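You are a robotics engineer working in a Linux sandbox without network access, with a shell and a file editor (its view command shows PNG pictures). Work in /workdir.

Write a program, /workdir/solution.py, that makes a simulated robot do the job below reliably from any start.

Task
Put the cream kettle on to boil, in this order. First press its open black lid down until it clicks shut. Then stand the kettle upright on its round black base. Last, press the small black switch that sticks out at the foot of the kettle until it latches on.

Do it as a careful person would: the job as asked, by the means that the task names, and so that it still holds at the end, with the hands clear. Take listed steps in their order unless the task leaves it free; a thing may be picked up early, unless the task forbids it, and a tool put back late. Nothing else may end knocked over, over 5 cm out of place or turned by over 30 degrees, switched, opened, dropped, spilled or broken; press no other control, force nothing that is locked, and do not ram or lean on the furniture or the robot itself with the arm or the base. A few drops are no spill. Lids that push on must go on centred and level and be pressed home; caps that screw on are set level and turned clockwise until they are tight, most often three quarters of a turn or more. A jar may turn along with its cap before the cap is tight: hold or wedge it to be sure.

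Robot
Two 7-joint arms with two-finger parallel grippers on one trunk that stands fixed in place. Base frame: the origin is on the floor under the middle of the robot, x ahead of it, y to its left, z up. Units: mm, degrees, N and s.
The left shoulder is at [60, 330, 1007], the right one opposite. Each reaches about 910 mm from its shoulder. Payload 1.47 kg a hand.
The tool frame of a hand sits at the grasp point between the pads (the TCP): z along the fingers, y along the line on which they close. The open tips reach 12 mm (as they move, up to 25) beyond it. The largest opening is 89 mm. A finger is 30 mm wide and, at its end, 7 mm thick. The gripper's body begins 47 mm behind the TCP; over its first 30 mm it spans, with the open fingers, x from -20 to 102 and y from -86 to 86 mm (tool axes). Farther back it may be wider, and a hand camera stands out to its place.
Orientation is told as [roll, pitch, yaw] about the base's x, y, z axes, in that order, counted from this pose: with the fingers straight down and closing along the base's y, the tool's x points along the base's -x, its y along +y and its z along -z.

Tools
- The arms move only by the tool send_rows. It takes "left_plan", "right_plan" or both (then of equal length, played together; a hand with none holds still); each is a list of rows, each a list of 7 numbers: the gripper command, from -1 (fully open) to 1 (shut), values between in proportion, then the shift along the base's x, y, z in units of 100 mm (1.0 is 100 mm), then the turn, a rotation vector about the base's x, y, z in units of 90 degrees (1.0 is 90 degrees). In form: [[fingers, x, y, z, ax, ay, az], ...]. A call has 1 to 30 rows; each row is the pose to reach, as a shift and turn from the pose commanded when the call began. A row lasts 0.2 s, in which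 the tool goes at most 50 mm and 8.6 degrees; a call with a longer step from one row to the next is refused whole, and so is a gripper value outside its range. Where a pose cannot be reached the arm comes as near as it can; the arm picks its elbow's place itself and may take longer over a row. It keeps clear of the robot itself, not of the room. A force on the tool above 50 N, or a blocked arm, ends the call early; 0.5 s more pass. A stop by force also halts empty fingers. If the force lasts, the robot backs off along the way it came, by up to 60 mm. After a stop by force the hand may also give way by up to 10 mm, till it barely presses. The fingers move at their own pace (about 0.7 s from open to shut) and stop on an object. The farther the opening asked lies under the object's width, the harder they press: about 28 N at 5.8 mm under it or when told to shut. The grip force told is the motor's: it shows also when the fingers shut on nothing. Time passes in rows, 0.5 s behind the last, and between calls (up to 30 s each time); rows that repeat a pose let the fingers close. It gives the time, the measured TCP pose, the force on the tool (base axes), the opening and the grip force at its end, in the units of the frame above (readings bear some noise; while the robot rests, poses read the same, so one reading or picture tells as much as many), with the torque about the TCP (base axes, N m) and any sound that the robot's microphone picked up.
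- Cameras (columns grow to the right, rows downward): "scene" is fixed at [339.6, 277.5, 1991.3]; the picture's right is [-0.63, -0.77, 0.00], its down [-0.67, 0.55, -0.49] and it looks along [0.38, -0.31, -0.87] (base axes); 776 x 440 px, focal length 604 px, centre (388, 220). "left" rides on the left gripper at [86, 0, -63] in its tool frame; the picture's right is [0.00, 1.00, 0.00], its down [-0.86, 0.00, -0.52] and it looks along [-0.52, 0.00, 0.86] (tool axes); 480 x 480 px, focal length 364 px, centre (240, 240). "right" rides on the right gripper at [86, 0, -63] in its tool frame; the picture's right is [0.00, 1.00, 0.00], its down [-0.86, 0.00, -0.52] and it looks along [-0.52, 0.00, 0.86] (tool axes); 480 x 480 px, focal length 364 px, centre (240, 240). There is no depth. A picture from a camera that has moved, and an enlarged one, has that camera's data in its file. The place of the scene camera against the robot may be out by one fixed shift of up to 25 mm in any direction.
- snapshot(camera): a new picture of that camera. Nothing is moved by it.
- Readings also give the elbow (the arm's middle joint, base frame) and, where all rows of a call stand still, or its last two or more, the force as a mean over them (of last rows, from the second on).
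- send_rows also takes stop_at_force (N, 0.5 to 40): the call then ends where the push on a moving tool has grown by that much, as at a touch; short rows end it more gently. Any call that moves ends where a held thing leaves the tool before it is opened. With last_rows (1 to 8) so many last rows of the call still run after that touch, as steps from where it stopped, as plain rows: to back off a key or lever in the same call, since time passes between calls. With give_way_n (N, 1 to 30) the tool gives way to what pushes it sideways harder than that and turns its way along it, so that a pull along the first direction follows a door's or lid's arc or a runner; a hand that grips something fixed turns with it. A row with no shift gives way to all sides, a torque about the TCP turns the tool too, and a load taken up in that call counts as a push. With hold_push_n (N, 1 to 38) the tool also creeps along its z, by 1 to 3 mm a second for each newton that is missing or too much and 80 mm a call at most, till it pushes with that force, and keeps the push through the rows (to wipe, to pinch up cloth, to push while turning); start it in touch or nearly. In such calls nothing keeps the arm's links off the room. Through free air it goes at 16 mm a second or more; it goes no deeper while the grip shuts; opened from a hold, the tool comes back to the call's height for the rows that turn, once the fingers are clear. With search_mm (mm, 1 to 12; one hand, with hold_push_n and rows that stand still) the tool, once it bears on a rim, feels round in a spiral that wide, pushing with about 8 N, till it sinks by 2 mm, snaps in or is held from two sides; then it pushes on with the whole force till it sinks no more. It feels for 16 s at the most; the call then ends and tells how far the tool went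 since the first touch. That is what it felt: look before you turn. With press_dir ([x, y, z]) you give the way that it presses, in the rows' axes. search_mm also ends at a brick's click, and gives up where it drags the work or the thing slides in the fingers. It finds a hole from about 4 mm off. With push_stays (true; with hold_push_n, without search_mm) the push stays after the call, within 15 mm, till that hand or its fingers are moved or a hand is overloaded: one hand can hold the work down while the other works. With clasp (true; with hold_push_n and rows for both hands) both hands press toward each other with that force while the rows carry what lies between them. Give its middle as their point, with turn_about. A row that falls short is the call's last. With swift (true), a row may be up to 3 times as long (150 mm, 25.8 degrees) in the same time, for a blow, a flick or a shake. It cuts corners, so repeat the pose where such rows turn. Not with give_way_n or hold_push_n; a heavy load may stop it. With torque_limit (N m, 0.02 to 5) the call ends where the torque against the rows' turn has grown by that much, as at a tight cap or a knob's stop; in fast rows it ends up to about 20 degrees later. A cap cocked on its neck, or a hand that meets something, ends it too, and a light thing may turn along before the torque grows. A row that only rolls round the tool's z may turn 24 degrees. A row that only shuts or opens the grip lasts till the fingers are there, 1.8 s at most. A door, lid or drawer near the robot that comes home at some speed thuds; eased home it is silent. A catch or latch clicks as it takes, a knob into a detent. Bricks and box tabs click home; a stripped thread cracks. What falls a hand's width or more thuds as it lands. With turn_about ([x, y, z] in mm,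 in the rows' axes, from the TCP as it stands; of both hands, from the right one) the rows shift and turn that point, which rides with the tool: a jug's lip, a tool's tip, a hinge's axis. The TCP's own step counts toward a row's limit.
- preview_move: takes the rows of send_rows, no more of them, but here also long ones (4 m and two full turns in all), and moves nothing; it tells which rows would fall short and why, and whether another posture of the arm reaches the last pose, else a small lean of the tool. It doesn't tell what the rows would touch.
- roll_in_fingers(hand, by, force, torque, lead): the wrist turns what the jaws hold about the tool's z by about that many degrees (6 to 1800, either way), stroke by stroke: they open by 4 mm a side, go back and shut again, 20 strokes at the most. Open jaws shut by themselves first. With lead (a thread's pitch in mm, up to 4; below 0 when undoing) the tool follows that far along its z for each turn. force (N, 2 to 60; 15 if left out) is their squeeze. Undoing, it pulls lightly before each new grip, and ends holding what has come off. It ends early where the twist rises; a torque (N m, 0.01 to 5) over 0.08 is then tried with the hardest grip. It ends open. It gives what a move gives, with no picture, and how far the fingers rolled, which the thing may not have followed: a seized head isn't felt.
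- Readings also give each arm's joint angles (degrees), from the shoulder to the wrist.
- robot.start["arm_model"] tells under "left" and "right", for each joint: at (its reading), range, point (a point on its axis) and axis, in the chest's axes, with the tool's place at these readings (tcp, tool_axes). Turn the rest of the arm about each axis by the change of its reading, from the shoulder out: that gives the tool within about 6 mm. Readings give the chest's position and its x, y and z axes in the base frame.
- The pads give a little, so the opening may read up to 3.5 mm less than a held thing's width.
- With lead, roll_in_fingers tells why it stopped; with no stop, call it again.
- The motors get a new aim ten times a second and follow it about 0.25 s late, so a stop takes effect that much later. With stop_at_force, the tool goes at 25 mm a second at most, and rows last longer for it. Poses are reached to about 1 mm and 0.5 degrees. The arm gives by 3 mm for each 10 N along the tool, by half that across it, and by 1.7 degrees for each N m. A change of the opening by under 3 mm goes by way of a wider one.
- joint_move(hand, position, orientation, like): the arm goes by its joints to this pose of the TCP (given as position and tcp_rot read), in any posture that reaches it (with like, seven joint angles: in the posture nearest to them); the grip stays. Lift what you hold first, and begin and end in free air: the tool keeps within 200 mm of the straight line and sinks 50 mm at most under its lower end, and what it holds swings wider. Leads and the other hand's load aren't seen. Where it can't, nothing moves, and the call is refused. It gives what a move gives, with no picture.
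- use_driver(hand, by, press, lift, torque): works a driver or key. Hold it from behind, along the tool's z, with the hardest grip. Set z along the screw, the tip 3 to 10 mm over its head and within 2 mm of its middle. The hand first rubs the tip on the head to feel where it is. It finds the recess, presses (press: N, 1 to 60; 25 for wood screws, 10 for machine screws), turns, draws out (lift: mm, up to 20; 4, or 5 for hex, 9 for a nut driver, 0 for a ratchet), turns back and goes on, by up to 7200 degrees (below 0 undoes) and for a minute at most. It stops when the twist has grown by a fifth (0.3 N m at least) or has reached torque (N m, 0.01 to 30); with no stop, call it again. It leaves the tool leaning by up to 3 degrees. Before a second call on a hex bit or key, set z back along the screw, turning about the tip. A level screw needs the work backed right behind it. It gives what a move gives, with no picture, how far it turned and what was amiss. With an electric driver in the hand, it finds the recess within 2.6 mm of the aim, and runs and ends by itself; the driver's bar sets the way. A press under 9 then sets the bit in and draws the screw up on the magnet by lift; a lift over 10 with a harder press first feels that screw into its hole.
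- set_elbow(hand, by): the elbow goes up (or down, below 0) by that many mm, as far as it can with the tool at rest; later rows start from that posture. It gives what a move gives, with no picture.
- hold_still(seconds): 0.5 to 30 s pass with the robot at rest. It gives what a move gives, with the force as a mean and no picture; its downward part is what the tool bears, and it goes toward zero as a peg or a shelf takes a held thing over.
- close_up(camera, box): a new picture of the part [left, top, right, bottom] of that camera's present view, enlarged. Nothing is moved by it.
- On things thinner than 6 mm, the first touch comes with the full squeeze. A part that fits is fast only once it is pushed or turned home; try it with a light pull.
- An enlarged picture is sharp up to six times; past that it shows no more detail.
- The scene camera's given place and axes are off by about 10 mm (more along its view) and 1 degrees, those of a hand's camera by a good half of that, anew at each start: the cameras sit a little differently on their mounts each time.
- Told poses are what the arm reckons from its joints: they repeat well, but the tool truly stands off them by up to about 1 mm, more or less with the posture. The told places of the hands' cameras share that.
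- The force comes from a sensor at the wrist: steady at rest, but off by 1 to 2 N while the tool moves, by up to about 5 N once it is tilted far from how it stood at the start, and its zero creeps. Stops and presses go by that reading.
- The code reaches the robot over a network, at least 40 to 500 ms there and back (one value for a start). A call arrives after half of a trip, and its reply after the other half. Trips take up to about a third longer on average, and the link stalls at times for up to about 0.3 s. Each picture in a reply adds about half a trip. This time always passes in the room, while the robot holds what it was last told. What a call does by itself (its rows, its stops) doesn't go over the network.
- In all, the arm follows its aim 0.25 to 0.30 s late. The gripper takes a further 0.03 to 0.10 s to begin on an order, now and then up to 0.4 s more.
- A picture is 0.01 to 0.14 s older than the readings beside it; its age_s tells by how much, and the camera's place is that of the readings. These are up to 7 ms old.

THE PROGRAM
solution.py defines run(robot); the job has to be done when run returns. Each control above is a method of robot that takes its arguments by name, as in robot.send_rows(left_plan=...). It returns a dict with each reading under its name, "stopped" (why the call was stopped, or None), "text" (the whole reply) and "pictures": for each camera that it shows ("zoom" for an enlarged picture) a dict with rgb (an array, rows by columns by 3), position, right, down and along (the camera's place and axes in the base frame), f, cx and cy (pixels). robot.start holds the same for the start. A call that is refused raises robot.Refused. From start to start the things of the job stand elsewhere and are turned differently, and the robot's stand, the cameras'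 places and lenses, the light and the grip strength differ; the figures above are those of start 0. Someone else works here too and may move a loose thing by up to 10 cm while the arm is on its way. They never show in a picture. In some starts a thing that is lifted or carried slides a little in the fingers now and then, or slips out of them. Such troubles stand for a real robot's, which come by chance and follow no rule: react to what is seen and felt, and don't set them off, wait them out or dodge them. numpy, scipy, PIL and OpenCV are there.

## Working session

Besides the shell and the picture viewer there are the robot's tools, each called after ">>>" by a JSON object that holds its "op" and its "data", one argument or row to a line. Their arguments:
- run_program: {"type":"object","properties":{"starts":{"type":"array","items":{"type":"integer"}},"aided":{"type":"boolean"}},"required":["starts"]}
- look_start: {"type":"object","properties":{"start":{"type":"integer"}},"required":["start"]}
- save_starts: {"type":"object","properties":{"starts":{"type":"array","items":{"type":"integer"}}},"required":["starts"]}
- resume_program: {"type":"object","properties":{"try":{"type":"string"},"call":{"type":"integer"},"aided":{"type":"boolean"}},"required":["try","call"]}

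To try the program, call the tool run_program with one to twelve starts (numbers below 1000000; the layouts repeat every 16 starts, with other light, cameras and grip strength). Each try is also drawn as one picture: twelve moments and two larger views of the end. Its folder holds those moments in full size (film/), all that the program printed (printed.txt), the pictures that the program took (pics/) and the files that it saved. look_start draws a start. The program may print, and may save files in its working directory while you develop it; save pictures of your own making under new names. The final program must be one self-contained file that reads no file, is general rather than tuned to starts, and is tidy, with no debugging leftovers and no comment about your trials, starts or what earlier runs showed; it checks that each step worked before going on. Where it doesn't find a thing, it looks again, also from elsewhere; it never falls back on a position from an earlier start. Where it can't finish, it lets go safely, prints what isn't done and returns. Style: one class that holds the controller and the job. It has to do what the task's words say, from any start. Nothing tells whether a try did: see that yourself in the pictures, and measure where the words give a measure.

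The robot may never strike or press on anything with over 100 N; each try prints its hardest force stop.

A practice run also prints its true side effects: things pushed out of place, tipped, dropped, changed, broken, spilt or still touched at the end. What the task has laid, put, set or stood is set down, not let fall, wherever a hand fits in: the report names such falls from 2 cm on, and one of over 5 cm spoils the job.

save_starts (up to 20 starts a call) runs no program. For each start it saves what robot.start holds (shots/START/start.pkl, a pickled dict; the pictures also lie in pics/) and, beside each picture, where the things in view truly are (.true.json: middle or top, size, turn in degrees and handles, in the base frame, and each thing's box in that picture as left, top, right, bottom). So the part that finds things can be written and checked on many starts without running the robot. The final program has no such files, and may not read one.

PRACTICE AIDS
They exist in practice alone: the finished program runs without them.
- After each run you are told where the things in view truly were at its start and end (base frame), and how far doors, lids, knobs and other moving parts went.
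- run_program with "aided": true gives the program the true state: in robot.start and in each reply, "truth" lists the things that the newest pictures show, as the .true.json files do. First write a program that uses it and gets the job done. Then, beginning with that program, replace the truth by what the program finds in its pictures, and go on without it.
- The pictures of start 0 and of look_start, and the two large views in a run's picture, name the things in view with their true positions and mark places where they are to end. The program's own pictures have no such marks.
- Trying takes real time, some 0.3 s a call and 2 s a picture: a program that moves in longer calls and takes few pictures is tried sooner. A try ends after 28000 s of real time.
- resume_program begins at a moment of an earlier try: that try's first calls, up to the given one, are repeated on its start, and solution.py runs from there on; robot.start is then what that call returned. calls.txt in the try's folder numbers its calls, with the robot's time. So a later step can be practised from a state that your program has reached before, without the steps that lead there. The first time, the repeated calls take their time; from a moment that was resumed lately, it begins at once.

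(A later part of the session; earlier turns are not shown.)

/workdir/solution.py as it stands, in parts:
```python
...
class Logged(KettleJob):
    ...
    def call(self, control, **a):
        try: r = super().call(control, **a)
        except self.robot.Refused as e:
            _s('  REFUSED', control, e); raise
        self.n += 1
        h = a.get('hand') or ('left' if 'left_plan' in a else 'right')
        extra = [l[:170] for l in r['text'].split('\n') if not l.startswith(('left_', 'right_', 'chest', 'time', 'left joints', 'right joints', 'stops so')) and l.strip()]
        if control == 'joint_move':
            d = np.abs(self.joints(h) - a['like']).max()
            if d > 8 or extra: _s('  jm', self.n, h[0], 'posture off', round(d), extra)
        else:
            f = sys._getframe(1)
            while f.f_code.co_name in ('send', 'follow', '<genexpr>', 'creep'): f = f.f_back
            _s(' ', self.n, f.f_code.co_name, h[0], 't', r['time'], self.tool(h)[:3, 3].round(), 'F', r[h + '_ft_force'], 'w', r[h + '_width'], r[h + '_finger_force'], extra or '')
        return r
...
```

```bash
cd /workdir; sed -i 's/l\[:170\] for l in r/l[:75] for l in r/' dev/wrap.py; head -42 runs/011_start0/printed.txt | cut -c1-230
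```

```text
jm 2 l posture off 63 []
jm 3 l posture off 154 []
jm 5 r posture off 170 []
jm 6 r posture off 160 []
SURVEY 0 K [703.2 165. 910. 0. 0. -53.9] [81.6 1.5] off 413.1 ag 0.91 0.96 0.78 0.88 0.90 fits 5 err [-0.4 0.2 -0. -0. 0.1 0.3] true 81.8 0.0 dB [1.3 -0.2]
cams ['left', 'right', 'scene'] mug [600. -288.] base [896.3 -200.2]
PLAN the lid left [-14. 34. 106.] [11. 17. 11. 71. -13. 36. 12.]
14 set_width l t 44.2 [457. 310. 1319.] F [0.1, 0.1, -0.4] w 0.0 20.0
LOOK 1 K [703.9 164.8 909.9 0. -0. -53.9] [82.1 4.] off 410.8 ag 0.76 0.96 0.30 0.87 0.94 fits 2 err [0.4 0.1 -0.1 -0. 0.1 0.3] true 81.8 0.0 dB [-0.8 0.7]
21 shut_lid l t 64.0 [686. 179. 1173.] F [0.0, 0.4, -0.4] w 0.0 19.4 ['heard: click']
22 shut_lid l t 66.5 [685. 179. 1162.] F [0.4, 0.4, 0.9] w 0.0 21.7 ["stopped in row 6 (left hand): the force on the tool changed by as much as was asked; the commanded pose now lies on the row's line, as far along as the tool got
23 withdraw l t 69.1 [685. 179. 1252.] F [0.3, 0.1, -0.1] w 0.0 20.3
LOOK 2 K [703.3 164.9 910. 0. 0. -53.8] [0.1 3.6] off 411.8 ag 0.94 0.97 0.56 0.93 0.94 fits 2 err [-0.3 0.2 -0.1 -0. 0.1 0.4] true -0.0 0.0 dB [0.1 0.5]
PLAN the handle right [-75 17 -5] [32. 24. -13. 96. 110. 33. -76.]
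jm 28 l posture off 35 []
29 set_width l t 80.1 [517. 434. 1289.] F [0.3, 0.2, -0.5] w 88.8 0.0
LOOK 3 K [703.1 164.3 909.7 -0. 0. -54.1] [-0.8 -0.3] off 412.9 ag 0.92 0.92 0.73 0.94 0.95 fits 1 err [-0.4 -0.4 -0.3 -0.1 0.1 0.1] true -0.0 0.0 dB [0.8 -0.9]
37 pick_up r t 95.5 [750. 32. 1032.] F [0.0, -0.2, 0.0] w 88.8 0.1
LOOK 4 K [703.1 164.3 909.9 -0. 0. -54.2] [-0.8 -0.5] off 412.7 ag 0.91 0.84 0.84 0.93 0.95 fits 1 err [-0.4 -0.4 -0.2 -0.1 0.1 -0.] true -0.0 0.0 dB [0.6 -0.8]
41 set_width r t 100.3 [750. 31. 1032.] F [-0.6, -0.2, 0.1] w 79.9 0.1
42 pick_up r t 103.9 [783. 73. 1018.] F [0.3, -0.3, -0.3] w 79.9 0.0
LOOK 5 K [703.6 164.4 909.8 -0. 0. -54.1] [-1.1 -0.3] off 412.6 ag 0.89 0.43 0.88 0.93 0.94 fits 1 err [0. -0.3 -0.2 -0.1 0.1 0.1] true -0.0 0.0 dB [1. -0.5]
46 pick_up r t 108.1 [783. 73. 1018.] F [-0.1, -0.5, -0.3] w 79.9 0.0
47 set_width r t 110.1 [783. 73. 1018.] F [0.1, -0.4, -0.1] w 67.9 0.1
48 pick_up r t 111.7 [783. 74. 1030.] F [-1.4, 1.0, -4.3] w 67.7 0.2
49 set_width r t 114.0 [784. 72. 1030.] F [-0.1, -2.4, 0.2] w 59.5 16.1
50 pick_up r t 118.0 [784. 72. 1074.] F [0.2, -0.1, -13.8] w 59.3 15.6
LOOK 6 K [689.9 155.3 957.2 -1. 3.3 -48.8] [-2.2 0.9] off 411.3 ag 0.92 0.67 0.81 0.92 0.73 fits 1 err [1.3 -0.7 -0.5 -0.4 -0.2 -0.3] true -0.0 0.0 dB [1. -0.5]
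54 glide r t 122.6 [777. 71. 1078.] F [-0.2, -0.4, -14.0] w 59.3 15.8
55 glide r t 127.6 [831. -144. 1069.] F [0.1, 0.4, -13.7] w 59.3 15.5
LOOK 7 K [782.8 -32. 948.7 0. 1.5 -73.3] [0.1 0.4] off 203.2 ag 0.94 0.86 0.86 0.93 0.81 fits 1 err [-0. -1.8 -0.3 -0.2 -0. -0.4] true -0.0 0.0 dB [0.5 -1.2]
59 glide r t 133.0 [828. -144. 1070.] F [-0.4, 0.1, -13.8] w 59.3 15.4
60 glide r t 137.8 [885. -322. 1068.] F [-0.5, -0.4, -14.3] w 59.3 15.7
LOOK 8 K [890.7 -200.2 946.7 -0.3 1. -98.3] [-0.7 1.3] off 4.5 ag 0.89 0.69 0.84 0.93 0.94 fits 1 err [-0.1 -1.3 -0.3 -0.5 -0.1 -0.4] true -0.0 0.0 dB [0.1 -1.2]
64 glide r t 142.6 [890. -323. 1060.] F [-0.6, -0.2, -13.8] w 59.3 14.8
LOOK 9 K [891.9 -201. 938.7 0.2 0.4 -96.4] [-0.6 1.2] off 3.0 ag 0.87 0.60 0.82 0.93 0.93 fits 1 err [-0. -0.2 0.4 0. -0.4 0.1] true -0.0 -0.0 dB [-0. -1.3]
68 glide r t 147.1 [890. -323. 1060.] F [-0.4, 0.1, -13.9] w 59.3 15.0
LOOK 10 K [891.7 -201. 938.3 -0. 0.1 -95.7] [-0.5 1.8] off 3.3 ag 0.87 0.59 0.86 0.93 0.93 fits 1 err [0.3 -0.9 0.5 -0. -0.2 -0.1] true -0.0 -0.0 dB [0. -1.2]
72 glide r t 151.5 [894. -324. 1059.] F [-0.3, -0.5, -14.1] w 59.3 14.6
LOOK 11 K [893.5 -201.4 937.4 0.1 0.4 -95.2] [-0.6 1.8] off 1.4 ag 0.87 0.56 0.88 0.93 0.96 fits 1 err [-0.6 -0.9 0. -0.1 -0. -0.2] true -0.0 0.0 dB [-0.1 -1.3]
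76 put_down r t 157.7 [892. -323. 1047.] F [-0.8, -1.5, -7.5] w 59.3 15.0 ["stopped in row 11 (right hand): the force on the tool changed by as much as was asked; the commanded pose now lies on the row's line, as far along as the 
77 put_down r t 159.3 [893. -323. 1047.] F [-1.4, -1.2, -7.6] w 59.3 15.2 ["stopped in row 3 (right hand): the force on the tool changed by as much as was asked; the commanded pose now lies on the row's line, as far along as the t
```

View /workdir/runs/011_start0/film.png

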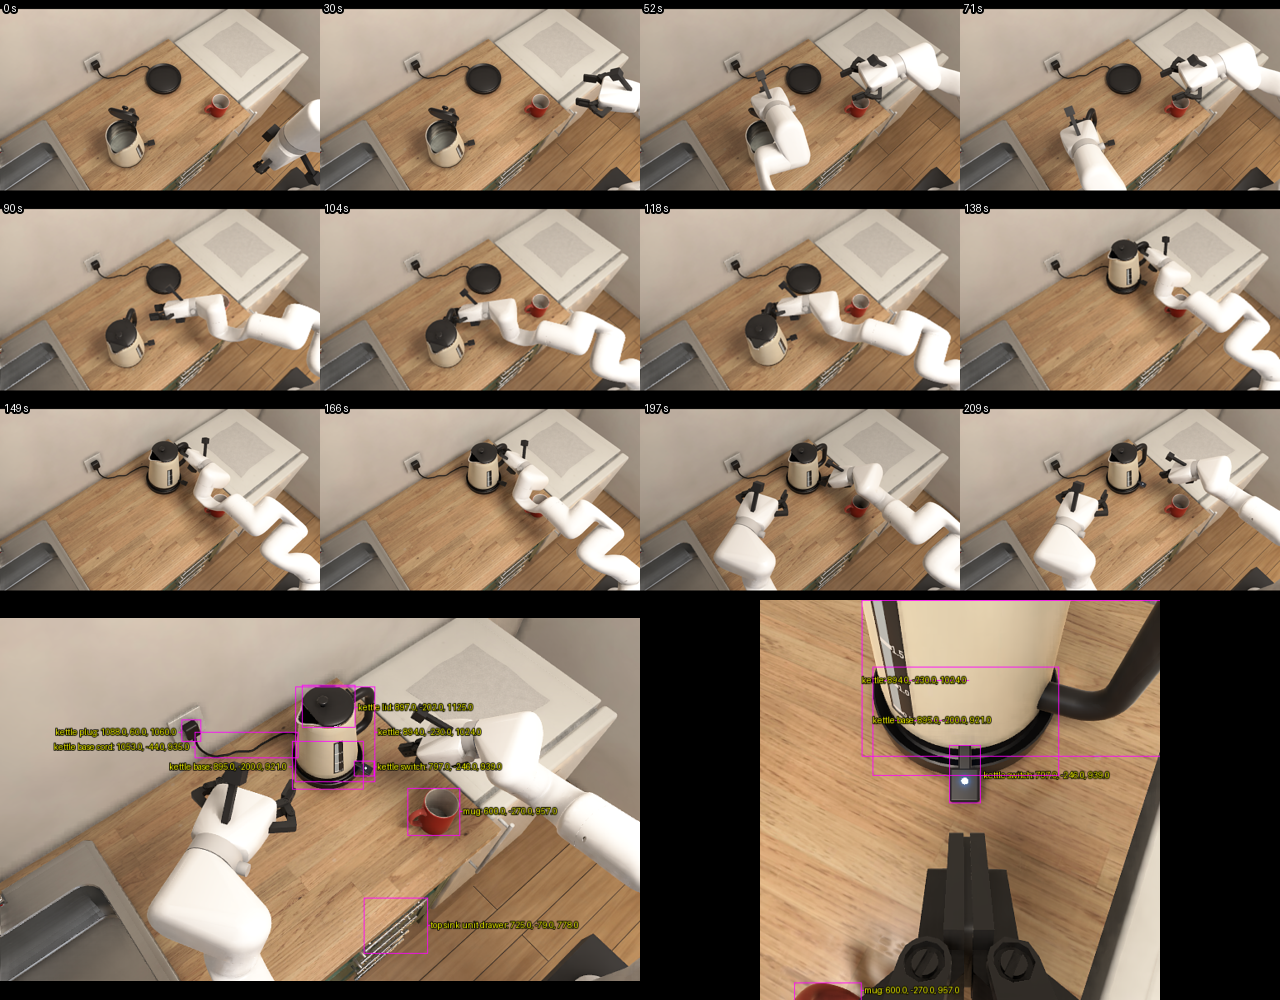

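```bash
cd /workdir/dev && wc -l sol.py wrap.py && sed -n 1,420p sol.py
```

```text
 1191 sol.py
   64 wrap.py
 1255 total
"""Put the kettle on to boil: shut its lid, stand it on its base, latch its switch.

Kettle and base are found by fitting the outlines of their black parts to the pictures of all
three cameras; the same fit corrects how the cameras sit on their mounts. Every move is chosen
from a set of candidates that are checked against a model of the arms and of the things on the
counter. Lengths are in mm, angles in degrees, and a frame is a 4 x 4 matrix.
"""
from collections import namedtuple
from itertools import product

import cv2
import numpy as np
from numpy.linalg import inv, norm
from scipy.ndimage import map_coordinates
from scipy.spatial.transform import Rotation

X, Y, Z = np.eye(3)
HANDS = ("left", "right")
OTHER = {"left": "right", "right": "left"}
OPEN = 88.8

# The kettle's frame lies in the middle of its foot, with x toward the handle.
COUNTER = 910.0
DISH_FLOOR = 17.0
DISH_RIM = 22.0
LID_OPEN = 82.0
SWITCH_ON = 14.0
SWITCH_SIDE = -60.0
KNOB_TOP = np.array([-74.3, 0.0, 27.3])
PADDLE_TOP = np.array([42.0, 0.0, 3.0])
HANDLE = [(58, 180), (97.6, 180.4), (111.5, 174.7), (121.4, 160.1),
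          (126.5, 74.3), (122.6, 58), (110.1, 45.4), (74, 35.5)]

# The belief is one vector: errors of the camera mounts, the kettle, its two joints, the base.
MOUNT = {"left": slice(0, 6), "right": slice(6, 12), "scene": slice(12, 18)}
KETTLE = slice(18, 24)
LID, SWITCH = 24, 25
BASE = slice(26, 28)

View = namedtuple("View", "camera rgb frame focal centre balls fingers")
Fit = namedtuple("Fit", "belief covariance tally")
Plan = namedtuple("Plan", "hand posture choice")


def frame(position=(0, 0, 0), turn=(0, 0, 0)):
    """Frames from positions and rotation vectors."""
    position, turn = np.broadcast_arrays(np.asarray(position, float), np.asarray(turn, float))
    axes = Rotation.from_rotvec(turn.reshape(-1, 3).copy(), degrees=True).as_matrix()
    result = np.zeros(position.shape[:-1] + (4, 4))
    result[..., :3, :3] = axes.reshape(position.shape + (3,))
    result[..., :3, 3] = position
    result[..., 3, 3] = 1
    return result


def aim(position, heading, pitch, roll=0.0):
    """A tool frame that points along a heading, pitched down, its camera on top at roll 0."""
    tilted = frame(position, heading * Z) @ frame(turn=(pitch + 90) * Y)
    return tilted @ frame(turn=(roll + 180) * Z)


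def place(frames, points):
    return np.asarray(points) @ np.swapaxes(frames[..., :3, :3], -1, -2) + frames[..., None, :3, 3]


def difference(start, end):
    """The shift and the rotation vector that lead from one frame to another."""
    axes = end[..., :3, :3] @ np.swapaxes(start[..., :3, :3], -1, -2)
    turn = Rotation.from_matrix(axes.reshape(-1, 3, 3)).as_rotvec(degrees=True)
    return end[..., :3, 3] - start[..., :3, 3], turn.reshape(axes.shape[:-1])


def moved(start, shift=(0, 0, 0), turn=(0, 0, 0)):
    """A frame shifted, and turned about its own origin, in the base's axes."""
    return frame(start[:3, 3] + shift, turn) @ frame(-start[:3, 3]) @ start


def between(frames, stride, swing):
    """Frames in small steps through the given ones, the first included."""
    steps = [frames[0]]
    for start, end in zip(frames, frames[1:]):
        shift, turn = difference(start, end)
        count = int(max(norm(shift) / stride, norm(turn) / swing)) + 1
        share = np.arange(1, count + 1)[:, None] / count
        steps.extend(moved(start, share * shift, share * turn))
    return np.array(steps)


def unit(vectors):
    return vectors / (norm(vectors, axis=-1, keepdims=True) + 1e-9)


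def bearing(vector):
    return np.degrees(np.arctan2(vector[1], vector[0]))


def wrapped(angle):
    return (angle + 180) % 360 - 180


def ring(radius, height, count, middle=0.0):
    angle = np.linspace(0, 2 * np.pi, count + 1)
    return np.column_stack([middle + radius * np.cos(angle), radius * np.sin(angle),
                            np.full(count + 1, height)])


# Signed distances to the solids, each in its own frame.

def to_line(u, v, corners):
    corners = np.asarray(corners, float)
    edge = np.diff(corners, axis=0)
    u, v = u[..., None] - corners[:-1, 0], v[..., None] - corners[:-1, 1]
    share = np.clip((u * edge[:, 0] + v * edge[:, 1]) / (edge ** 2).sum(1), 0, 1)
    return np.sqrt(((u - share * edge[:, 0]) ** 2 + (v - share * edge[:, 1]) ** 2).min(-1))


def to_turned(points, profile):
    radius, height = np.hypot(points[..., 0], points[..., 1]), points[..., 2]
    radii, heights = np.transpose(profile)
    distance = to_line(radius, height, [(0, heights[0]), *profile, (0, heights[-1])])
    inside = radius < np.interp(height, heights, radii, left=0, right=0)
    return np.where(inside, -distance, distance)


def to_box(points, middle, half):
    excess = np.abs(points - middle) - half
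    return norm(np.maximum(excess, 0), axis=-1) + np.minimum(excess.max(-1), 0)


def to_tube(points, corners, radius):
    return np.hypot(to_line(points[..., 0], points[..., 2], corners), points[..., 1]) - radius


def to_lid(points):
    profile = [(51, -7), (52, -3), (58, -2.5), (58, 2.6), (35, 8.1), (5, 10.1)]
    plate = np.maximum(to_turned(points + 60.7 * X, profile), -points[..., 0] - 102.3)
    knob = to_turned(points + 74.3 * X, [(1, 10), (1, 22), (7.1, 22.5)]) - 4.7
    return np.minimum(plate, knob)


SOLIDS = {
    "body": lambda p: np.minimum(to_turned(p, [(78.2, 15.3), (78.7, 25), (70.8, 100), (59.6, 196)]),
                                 to_tube(p, [(-52, 160), (-68, 186)], 12)),
    "foot": lambda p: to_turned(p, [(76.9, 0), (78.2, 15.3)]),
    "handle": lambda p: to_tube(p, HANDLE, 11.2),
    "lid": to_lid,
    "switch": lambda p: np.minimum(to_box(p, (39.1, 0, 0), (11.1, 10.1, 0)),
                                   to_box(p, (14, 0, 0), (13, 2.5, 0))) - 2.9,
    "base": lambda p: to_turned(p, [(89.5, 0), (90.2, DISH_RIM)]),
    "fingers": lambda p: to_box(np.abs(p + 20 * Z), (0, 48.5, 0), (14.2, 3, 30.1)) - 1,
    "mug": lambda p: to_turned(p, [(55, 0), (55, 96)]),
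}
KETTLE_PARTS = ("body", "foot", "handle", "lid", "switch")


def wire(corners, radius=0.0, spacing=5.0):
    """Rows of point, tangent and radius along a line whose sides can show as an outline."""
    rows = []
    for start, end in zip(np.array(corners, float), np.array(corners[1:], float)):
        count = max(1, round(norm(end - start) / spacing))
        rows += [[*(start + (end - start) * (i + 0.5) / count), *unit(end - start), radius]
                 for i in range(count)]
    return rows


def lid_edge(radius, height):
    return np.maximum(ring(radius, height, 64, -60.7), (-102.3, -np.inf, -np.inf))


WIRES = {part: np.array(rows) for part, rows in {
    "foot": wire(ring(76.9, 0, 72)) + wire(ring(78.2, 15.3, 72)),
    "handle": wire([(x, 0, z) for x, z in [(75, 180.2), *HANDLE[1:-1], (90, 39.9)]], 11.2, 4),
    "lid": (wire(lid_edge(58, 2.6)) + wire(lid_edge(58, -2.5)) + wire(lid_edge(51, -7))
            + wire(ring(7.1, 22.5, 16, -74.3), 4.7)),
    "switch": wire([(28, -10.1, 0), (50.2, -10.1, 0), (50.2, 10.1, 0), (28, 10.1, 0)], 2.9, 2.5),
    "base": wire(ring(89.5, 0, 80)) + wire(ring(90.2, DISH_RIM, 80)),
    "fingers": sum((wire([(-14.2, 45.5 * s, -16), (-14.2, 45.5 * s, 10.2), (14.2, 45.4 * s, 10.2),
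                          (14.2, 51.5 * s, 10.0), (14.2, 51.5 * s, 0)], 1, 2)
                    for s in (-1, 1)), []),
}.items()}


def kettle_frames(kettle, lid=0.0, switch=0.0):
    hinge = frame((61, 0, 199), lid * Y)
    pivot = frame(turn=SWITCH_SIDE * Z) @ frame((72, 0, 22), switch * Y)
    return dict(body=kettle, foot=kettle, handle=kettle, lid=kettle @ hinge, switch=kettle @ pivot)


def thing_frames(belief):
    x, y, z, lean_x, lean_y, yaw = belief[KETTLE]
    kettle = frame((x, y, z), (lean_x, lean_y, 0)) @ frame(turn=yaw * Z)
    return dict(kettle_frames(kettle, belief[LID], belief[SWITCH]),
                base=frame((*belief[BASE], COUNTER)))


def distances(frames, points):
    """Distances from points to each of the solids that the frames place."""
    return np.stack([SOLIDS[part]((points - at[:3, 3]) @ at[:3, :3])
                     for part, at in frames.items()], -1)


def first_hits(frames, eye, points):
    """The name of the solid that the ray through each point meets first, or ''."""
    far, way = norm(points - eye, axis=1), unit(points - eye)
    run = np.maximum(far - 350, 20)
    hits = np.full(len(points), "", "U8")
    live = np.arange(len(points))
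    while len(live):
        gaps = distances(frames, eye + run[live, None] * way[live])
        gap = gaps.min(1)
        met = gap < 0.1
        hits[live[met]] = np.array(list(frames))[gaps.argmin(1)[met]]
        run[live] += np.maximum(gap, 2)
        live = live[~met & (run[live] < far[live] + 500)]
    return hits


# The hand as a set of balls, in rows of x, y, z, radius and whether the ball is black.

def tip_length(width):
    return np.sqrt(55 ** 2 - (width / 2 - 8.9) ** 2) - 30.6


def finger_balls(width):
    y, z = width / 2, tip_length(width)
    balls = [(x, y + 3.6, z - back, 3.7)
             for x in (-11.8, -4, 4, 11.8) for back in range(3, 42, 6)]
    balls += [(x, y + 7, z - back, 6.5) for x in (-4, 4) for back in (20, 29, 38)]
    balls += [(x, y + 10, z - 46, 7) for x in (-10, 0, 10)]
    return np.array([(x, side * y, z, r, 1) for x, y, z, r in balls for side in (-1, 1)])


def palm_balls(width):
    y, z = width / 2, tip_length(width)
    links = [(0, y + 18, z - 53, 11), (0, y + 27, z - 62, 10), (0, 0.6 * y + 55, -46 - 0.7 * y, 9),
             (-9, y / 2 + 15, z / 2 - 58, 9), (9, y / 2 + 15, z / 2 - 58, 9)]
    balls = [(x, side * y, z, r, 1) for x, y, z, r in links for side in (-1, 1)]
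    balls += [(-42, 0, -107, 25, 1), (90, 0, -78, 24, 1), (58, 0, -112, 14, 1)]
    balls += [(x, y, -64, 16, 0) for x in (-8, 8) for y in (-42, -21, 0, 21, 42)]
    balls += [(0, y, -97, 32, 0) for y in (-28, 0, 28)] + [(0, y, -138, 41, 0) for y in (-15, 15)]
    return np.array(balls + [(0, 0, z, 45, 0) for z in (-180, -220, -262)])


def placed_balls(frames, balls):
    middles = place(frames, balls[:, :3])
    return np.concatenate([middles, np.broadcast_to(balls[:, 3:], middles.shape[:-1] + (2,))], -1)


def hand_balls(tools, width):
    return placed_balls(tools, np.vstack([finger_balls(width), palm_balls(width)]))


def clearance(frames, balls):
    return (distances(frames, balls[..., :3]).min(-1) - balls[..., 3]).min(-1)


# Pictures.

def camera_frame(view, belief):
    mount = belief[MOUNT[view.camera]]
    return view.frame @ frame(mount[:3], mount[3:])


def project(view, camera, points):
    local = (points - camera[:3, 3]) @ camera[:3, :3]
    return view.focal * local[..., :2] / np.maximum(local[..., 2:], 1) + view.centre


def behind_robot(view, eye, points):
    """Which points the robot hides, or backs with one of its black parts."""
    middles, radii, black = view.balls[:, :3] - eye, view.balls[:, 3], view.balls[:, 4] > 0
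    along = unit(points - eye) @ middles.T
    aside = (middles ** 2).sum(1) - along ** 2
    crossed = (aside < (radii + 2 + 0.012 * along) ** 2) & (along > radii + 15)
    return (crossed & (black | (along < norm(points - eye, axis=1)[:, None]))).any(1)


def outlines(view, belief):
    """For each black part, the points and normals (in its frame) of its outline on light ground."""
    frames = dict(thing_frames(belief), **view.fingers)
    eye = camera_frame(view, belief)[:3, 3]
    names, points, normals = [], [], []
    for part in frames.keys() & WIRES.keys():
        middle, tangent, radius = np.split(WIRES[part], [3, 6], axis=1)
        middle = place(frames[part], middle)
        side = unit(np.cross(tangent @ frames[part][:3, :3].T, middle - eye))
        names += [part] * 2 * len(side)
        points += [middle + radius * side, middle - radius * side]
        normals += [side, -side]
    names, points, normals = np.array(names), np.vstack(points), np.vstack(normals)
    pixels = project(view, camera_frame(view, belief), points)
    keep = ((pixels > 4) & (pixels < np.array(view.rgb.shape[1::-1]) - 4)).all(1)
    keep &= (names == "fingers") | ~behind_robot(view, eye, points)
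    margin = np.maximum(2.5 * norm(points - eye, axis=1, keepdims=True) / view.focal, 2)
    for offset in (0.7, margin, -1.5):
        hits = first_hits(frames, eye, (points + offset * normals)[keep])
        light = (hits == "") | ((hits == "body") & (names[keep] != "lid"))
        keep[keep] = light if np.min(offset) > 0 else hits == names[keep]
    return {part: (place(inv(frames[part]), points[keep & (names == part)]),
                   normals[keep & (names == part)] @ frames[part][:3, :3])
            for part in sorted(set(names[keep]))}


def find_edges(view, pixels, normals, reach):
    """How far along each normal the picture steps from black to light, and whether it does."""
    steps = np.arange(-reach - 1, reach + 2.6, 0.25)
    across = normals[:, ::-1] * (1, -1)
    spots = (pixels[:, None, None] + steps[:, None, None] * normals[:, None, None]
             + np.array([-1, 0, 1])[:, None] * across[:, None, None] - 0.5)
    red = map_coordinates(view.rgb[..., 0], [spots[..., 1], spots[..., 0]], float,
                          order=1, mode="nearest").mean(2)
    inner, outer, beyond, steps = red[:, :-14], red[:, 8:-6], red[:, 14:], steps[4:-10]
    rise, ground = outer - inner, np.minimum(outer, beyond)
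    merit = (ground - inner) * (inner < 0.72 * ground) * np.exp(-0.5 * (steps / reach) ** 2)
    best = merit.argmax(1)[:, None]
    weight = np.maximum(rise - 0.5 * np.take_along_axis(rise, best, 1), 0)
    weight *= np.abs(steps - steps[best]) < 1.3
    blur = 0.2  # blur eats into black things by this many pixels
    return (weight * steps).sum(1) / (weight.sum(1) + 1e-9) + blur, merit.max(1) > 12


def fit_outlines(views, belief, covariance, reaches):
    """The belief that lays the outlines on the pictures' edges, sought over shrinking reaches.

    The tally gives, for each camera and part, how many outline points lie on an edge, of how many.
    """
    prior, stiffness, belief = belief, inv(covariance), belief.copy()
    for reach in reaches:
        trials = belief + 0.01 * np.vstack([np.zeros(len(belief)), np.eye(len(belief))])
        things = [thing_frames(trial) for trial in trials]
        slopes, misses, weights, scales, tally = [], [], [], [], {}
        for view in views:
            cameras = [camera_frame(view, trial) for trial in trials]
            for part, (points, normals) in outlines(view, belief).items():
                frames = [{**each, **view.fingers}[part] for each in things]
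                pixels = np.array([project(view, camera, place(at, points))
                                   for camera, at in zip(cameras, frames)])
                out = project(view, cameras[0], place(frames[0], points + 0.1 * normals))
                out = unit(out - pixels[0])
                size = norm(place(frames[0], points[:1]) - cameras[0][:3, 3]) / view.focal
                span = np.clip(round(reach / size), 3, 30)
                miss, seen = find_edges(view, pixels[0], out, span)
                noise = np.hypot(0.4, 0.4 / size)
                slopes.append(((pixels[1:] - pixels[0]) * out).sum(-1).T / 0.01)
                misses.append(miss)
                trust = 0.15 if part == "fingers" else 1
                weights.append(trust * seen / noise ** 2 / (2 + len(miss) / 12))
                scales.append(np.full(len(miss), span / 3))
                tally[view.camera, part] = np.sum(seen & (np.abs(miss) < 2.5 * noise)), len(miss)
        if not tally:
            return Fit(prior, covariance, tally)
        slopes, misses, weights, scales = map(np.concatenate, (slopes, misses, weights, scales))
        step = np.zeros(len(belief))
        for widen in (3, 2, 1.5, 1, 1, 1):
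            robust = weights / (1 + ((misses - slopes @ step) / (widen * scales)) ** 2) ** 2
            robust /= np.maximum(scales / 2, 1)
            information = stiffness + (slopes.T * robust) @ slopes
            pull = (slopes.T * robust) @ misses + stiffness @ (prior - belief)
            step = np.linalg.solve(information, pull)
        belief += step
    return Fit(belief, inv(information), tally)


def agreement(fit, parts, cameras=MOUNT):
    """The share of these parts' outline that lies on edges; low where little of it shows."""
    counts = [fit.tally.get(key, (0, 0)) for key in product(cameras, parts)]
    on_edge, total = np.sum(counts, axis=0)
    return on_edge / (total + 4)


def kettle_agreement(fit):
    return min(agreement(fit, KETTLE_PARTS), agreement(fit, ["handle", "switch"]) + 0.1)


def colour_maps(view, belief, known):
    """Evidence from -1 to 1 for each colour; 0 where the robot or a known kettle is in the way."""
    camera = camera_frame(view, belief)
    red, green, blue = cv2.split(cv2.GaussianBlur(view.rgb.astype(np.float32), (0, 0), 1.5) + 1)
    wood = (red > 1.25 * blue) & (red < 1.6 * green) & (red > np.percentile(red, 40))
    wood = wood if wood.any() else red > 0
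    black = np.clip((0.5 - red / np.median(red[wood])) / 0.1, -1, 1)
    pale = np.clip((blue / red - np.median((blue / red)[wood]) - 0.08) / 0.05, -1, 1)
    maps = dict(black=black, light=-black, cream=np.minimum(pale, -black),
                red=np.clip((red / green - 1.9) / 0.3, -1, 1))
    usable = np.ones(red.shape, np.float32)
    for ball in np.vstack([view.balls, *known]):
        depth = (ball[:3] - camera[:3, 3]) @ camera[:3, 2]
        if depth > ball[3] + 15:
            middle = tuple(int(v) for v in project(view, camera, ball[:3]))
            cv2.circle(usable, middle, int(1.15 * view.focal * ball[3] / depth) + 2, 0, -1)
    usable[[0, -1]] = usable[:, [0, -1]] = 0
    return {colour: evidence * usable for colour, evidence in maps.items()}


def kettle_pattern(lid):
    """Groups of colour, points and least facing of the camera, by which the kettle is searched."""
    parts = kettle_frames(np.eye(4), lid)
    bar = WIRES["handle"][::4, :3]
    return [("black", place(parts["lid"], np.vstack([ring(38, 3, 9, -60), [(-60, 0, 3)]])), -2),
            ("black", bar, -0.5),
            ("black", place(parts["switch"], ring(5, 0, 3, 38)), -0.3),
            ("light", np.vstack([bar[3:-2] + 30 * Y, bar[3:-2] - 30 * Y]), -0.5),
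            ("light", ring(110, 0, 14), -0.2),
            ("cream", np.vstack([ring(76, 45, 14), ring(70, 110, 14), ring(63, 165, 14)]), 0.1),
            ("cream", np.vstack([ring(78, 30, 12), ring(62, 180, 12)]), 0.1)]


BASE_PATTERN = [("black", ring(75, 18, 16), -2), ("black", ring(35, 18, 8), -2),
                ("light", ring(112, 5, 16), -2)]
MUG_PATTERN = [("red", np.vstack([ring(40, height, 12) for height in (15, 45, 78)]), 0.0)]


def search(views, belief, pattern, spots, yaws=(0,), known=()):
    """Rows of score, x, y, z and yaw for the places that fit the pattern best."""
    scores = np.zeros((len(yaws), len(spots)))
    for view in views:
        camera, maps = camera_frame(view, belief), colour_maps(view, belief, known)
        toward = unit((camera[:3, 3] - spots) * (1, 1, 0))
        for (row, yaw), (colour, points, facing) in product(enumerate(yaws), pattern):
            points = place(frame(turn=yaw * Z), points)
```

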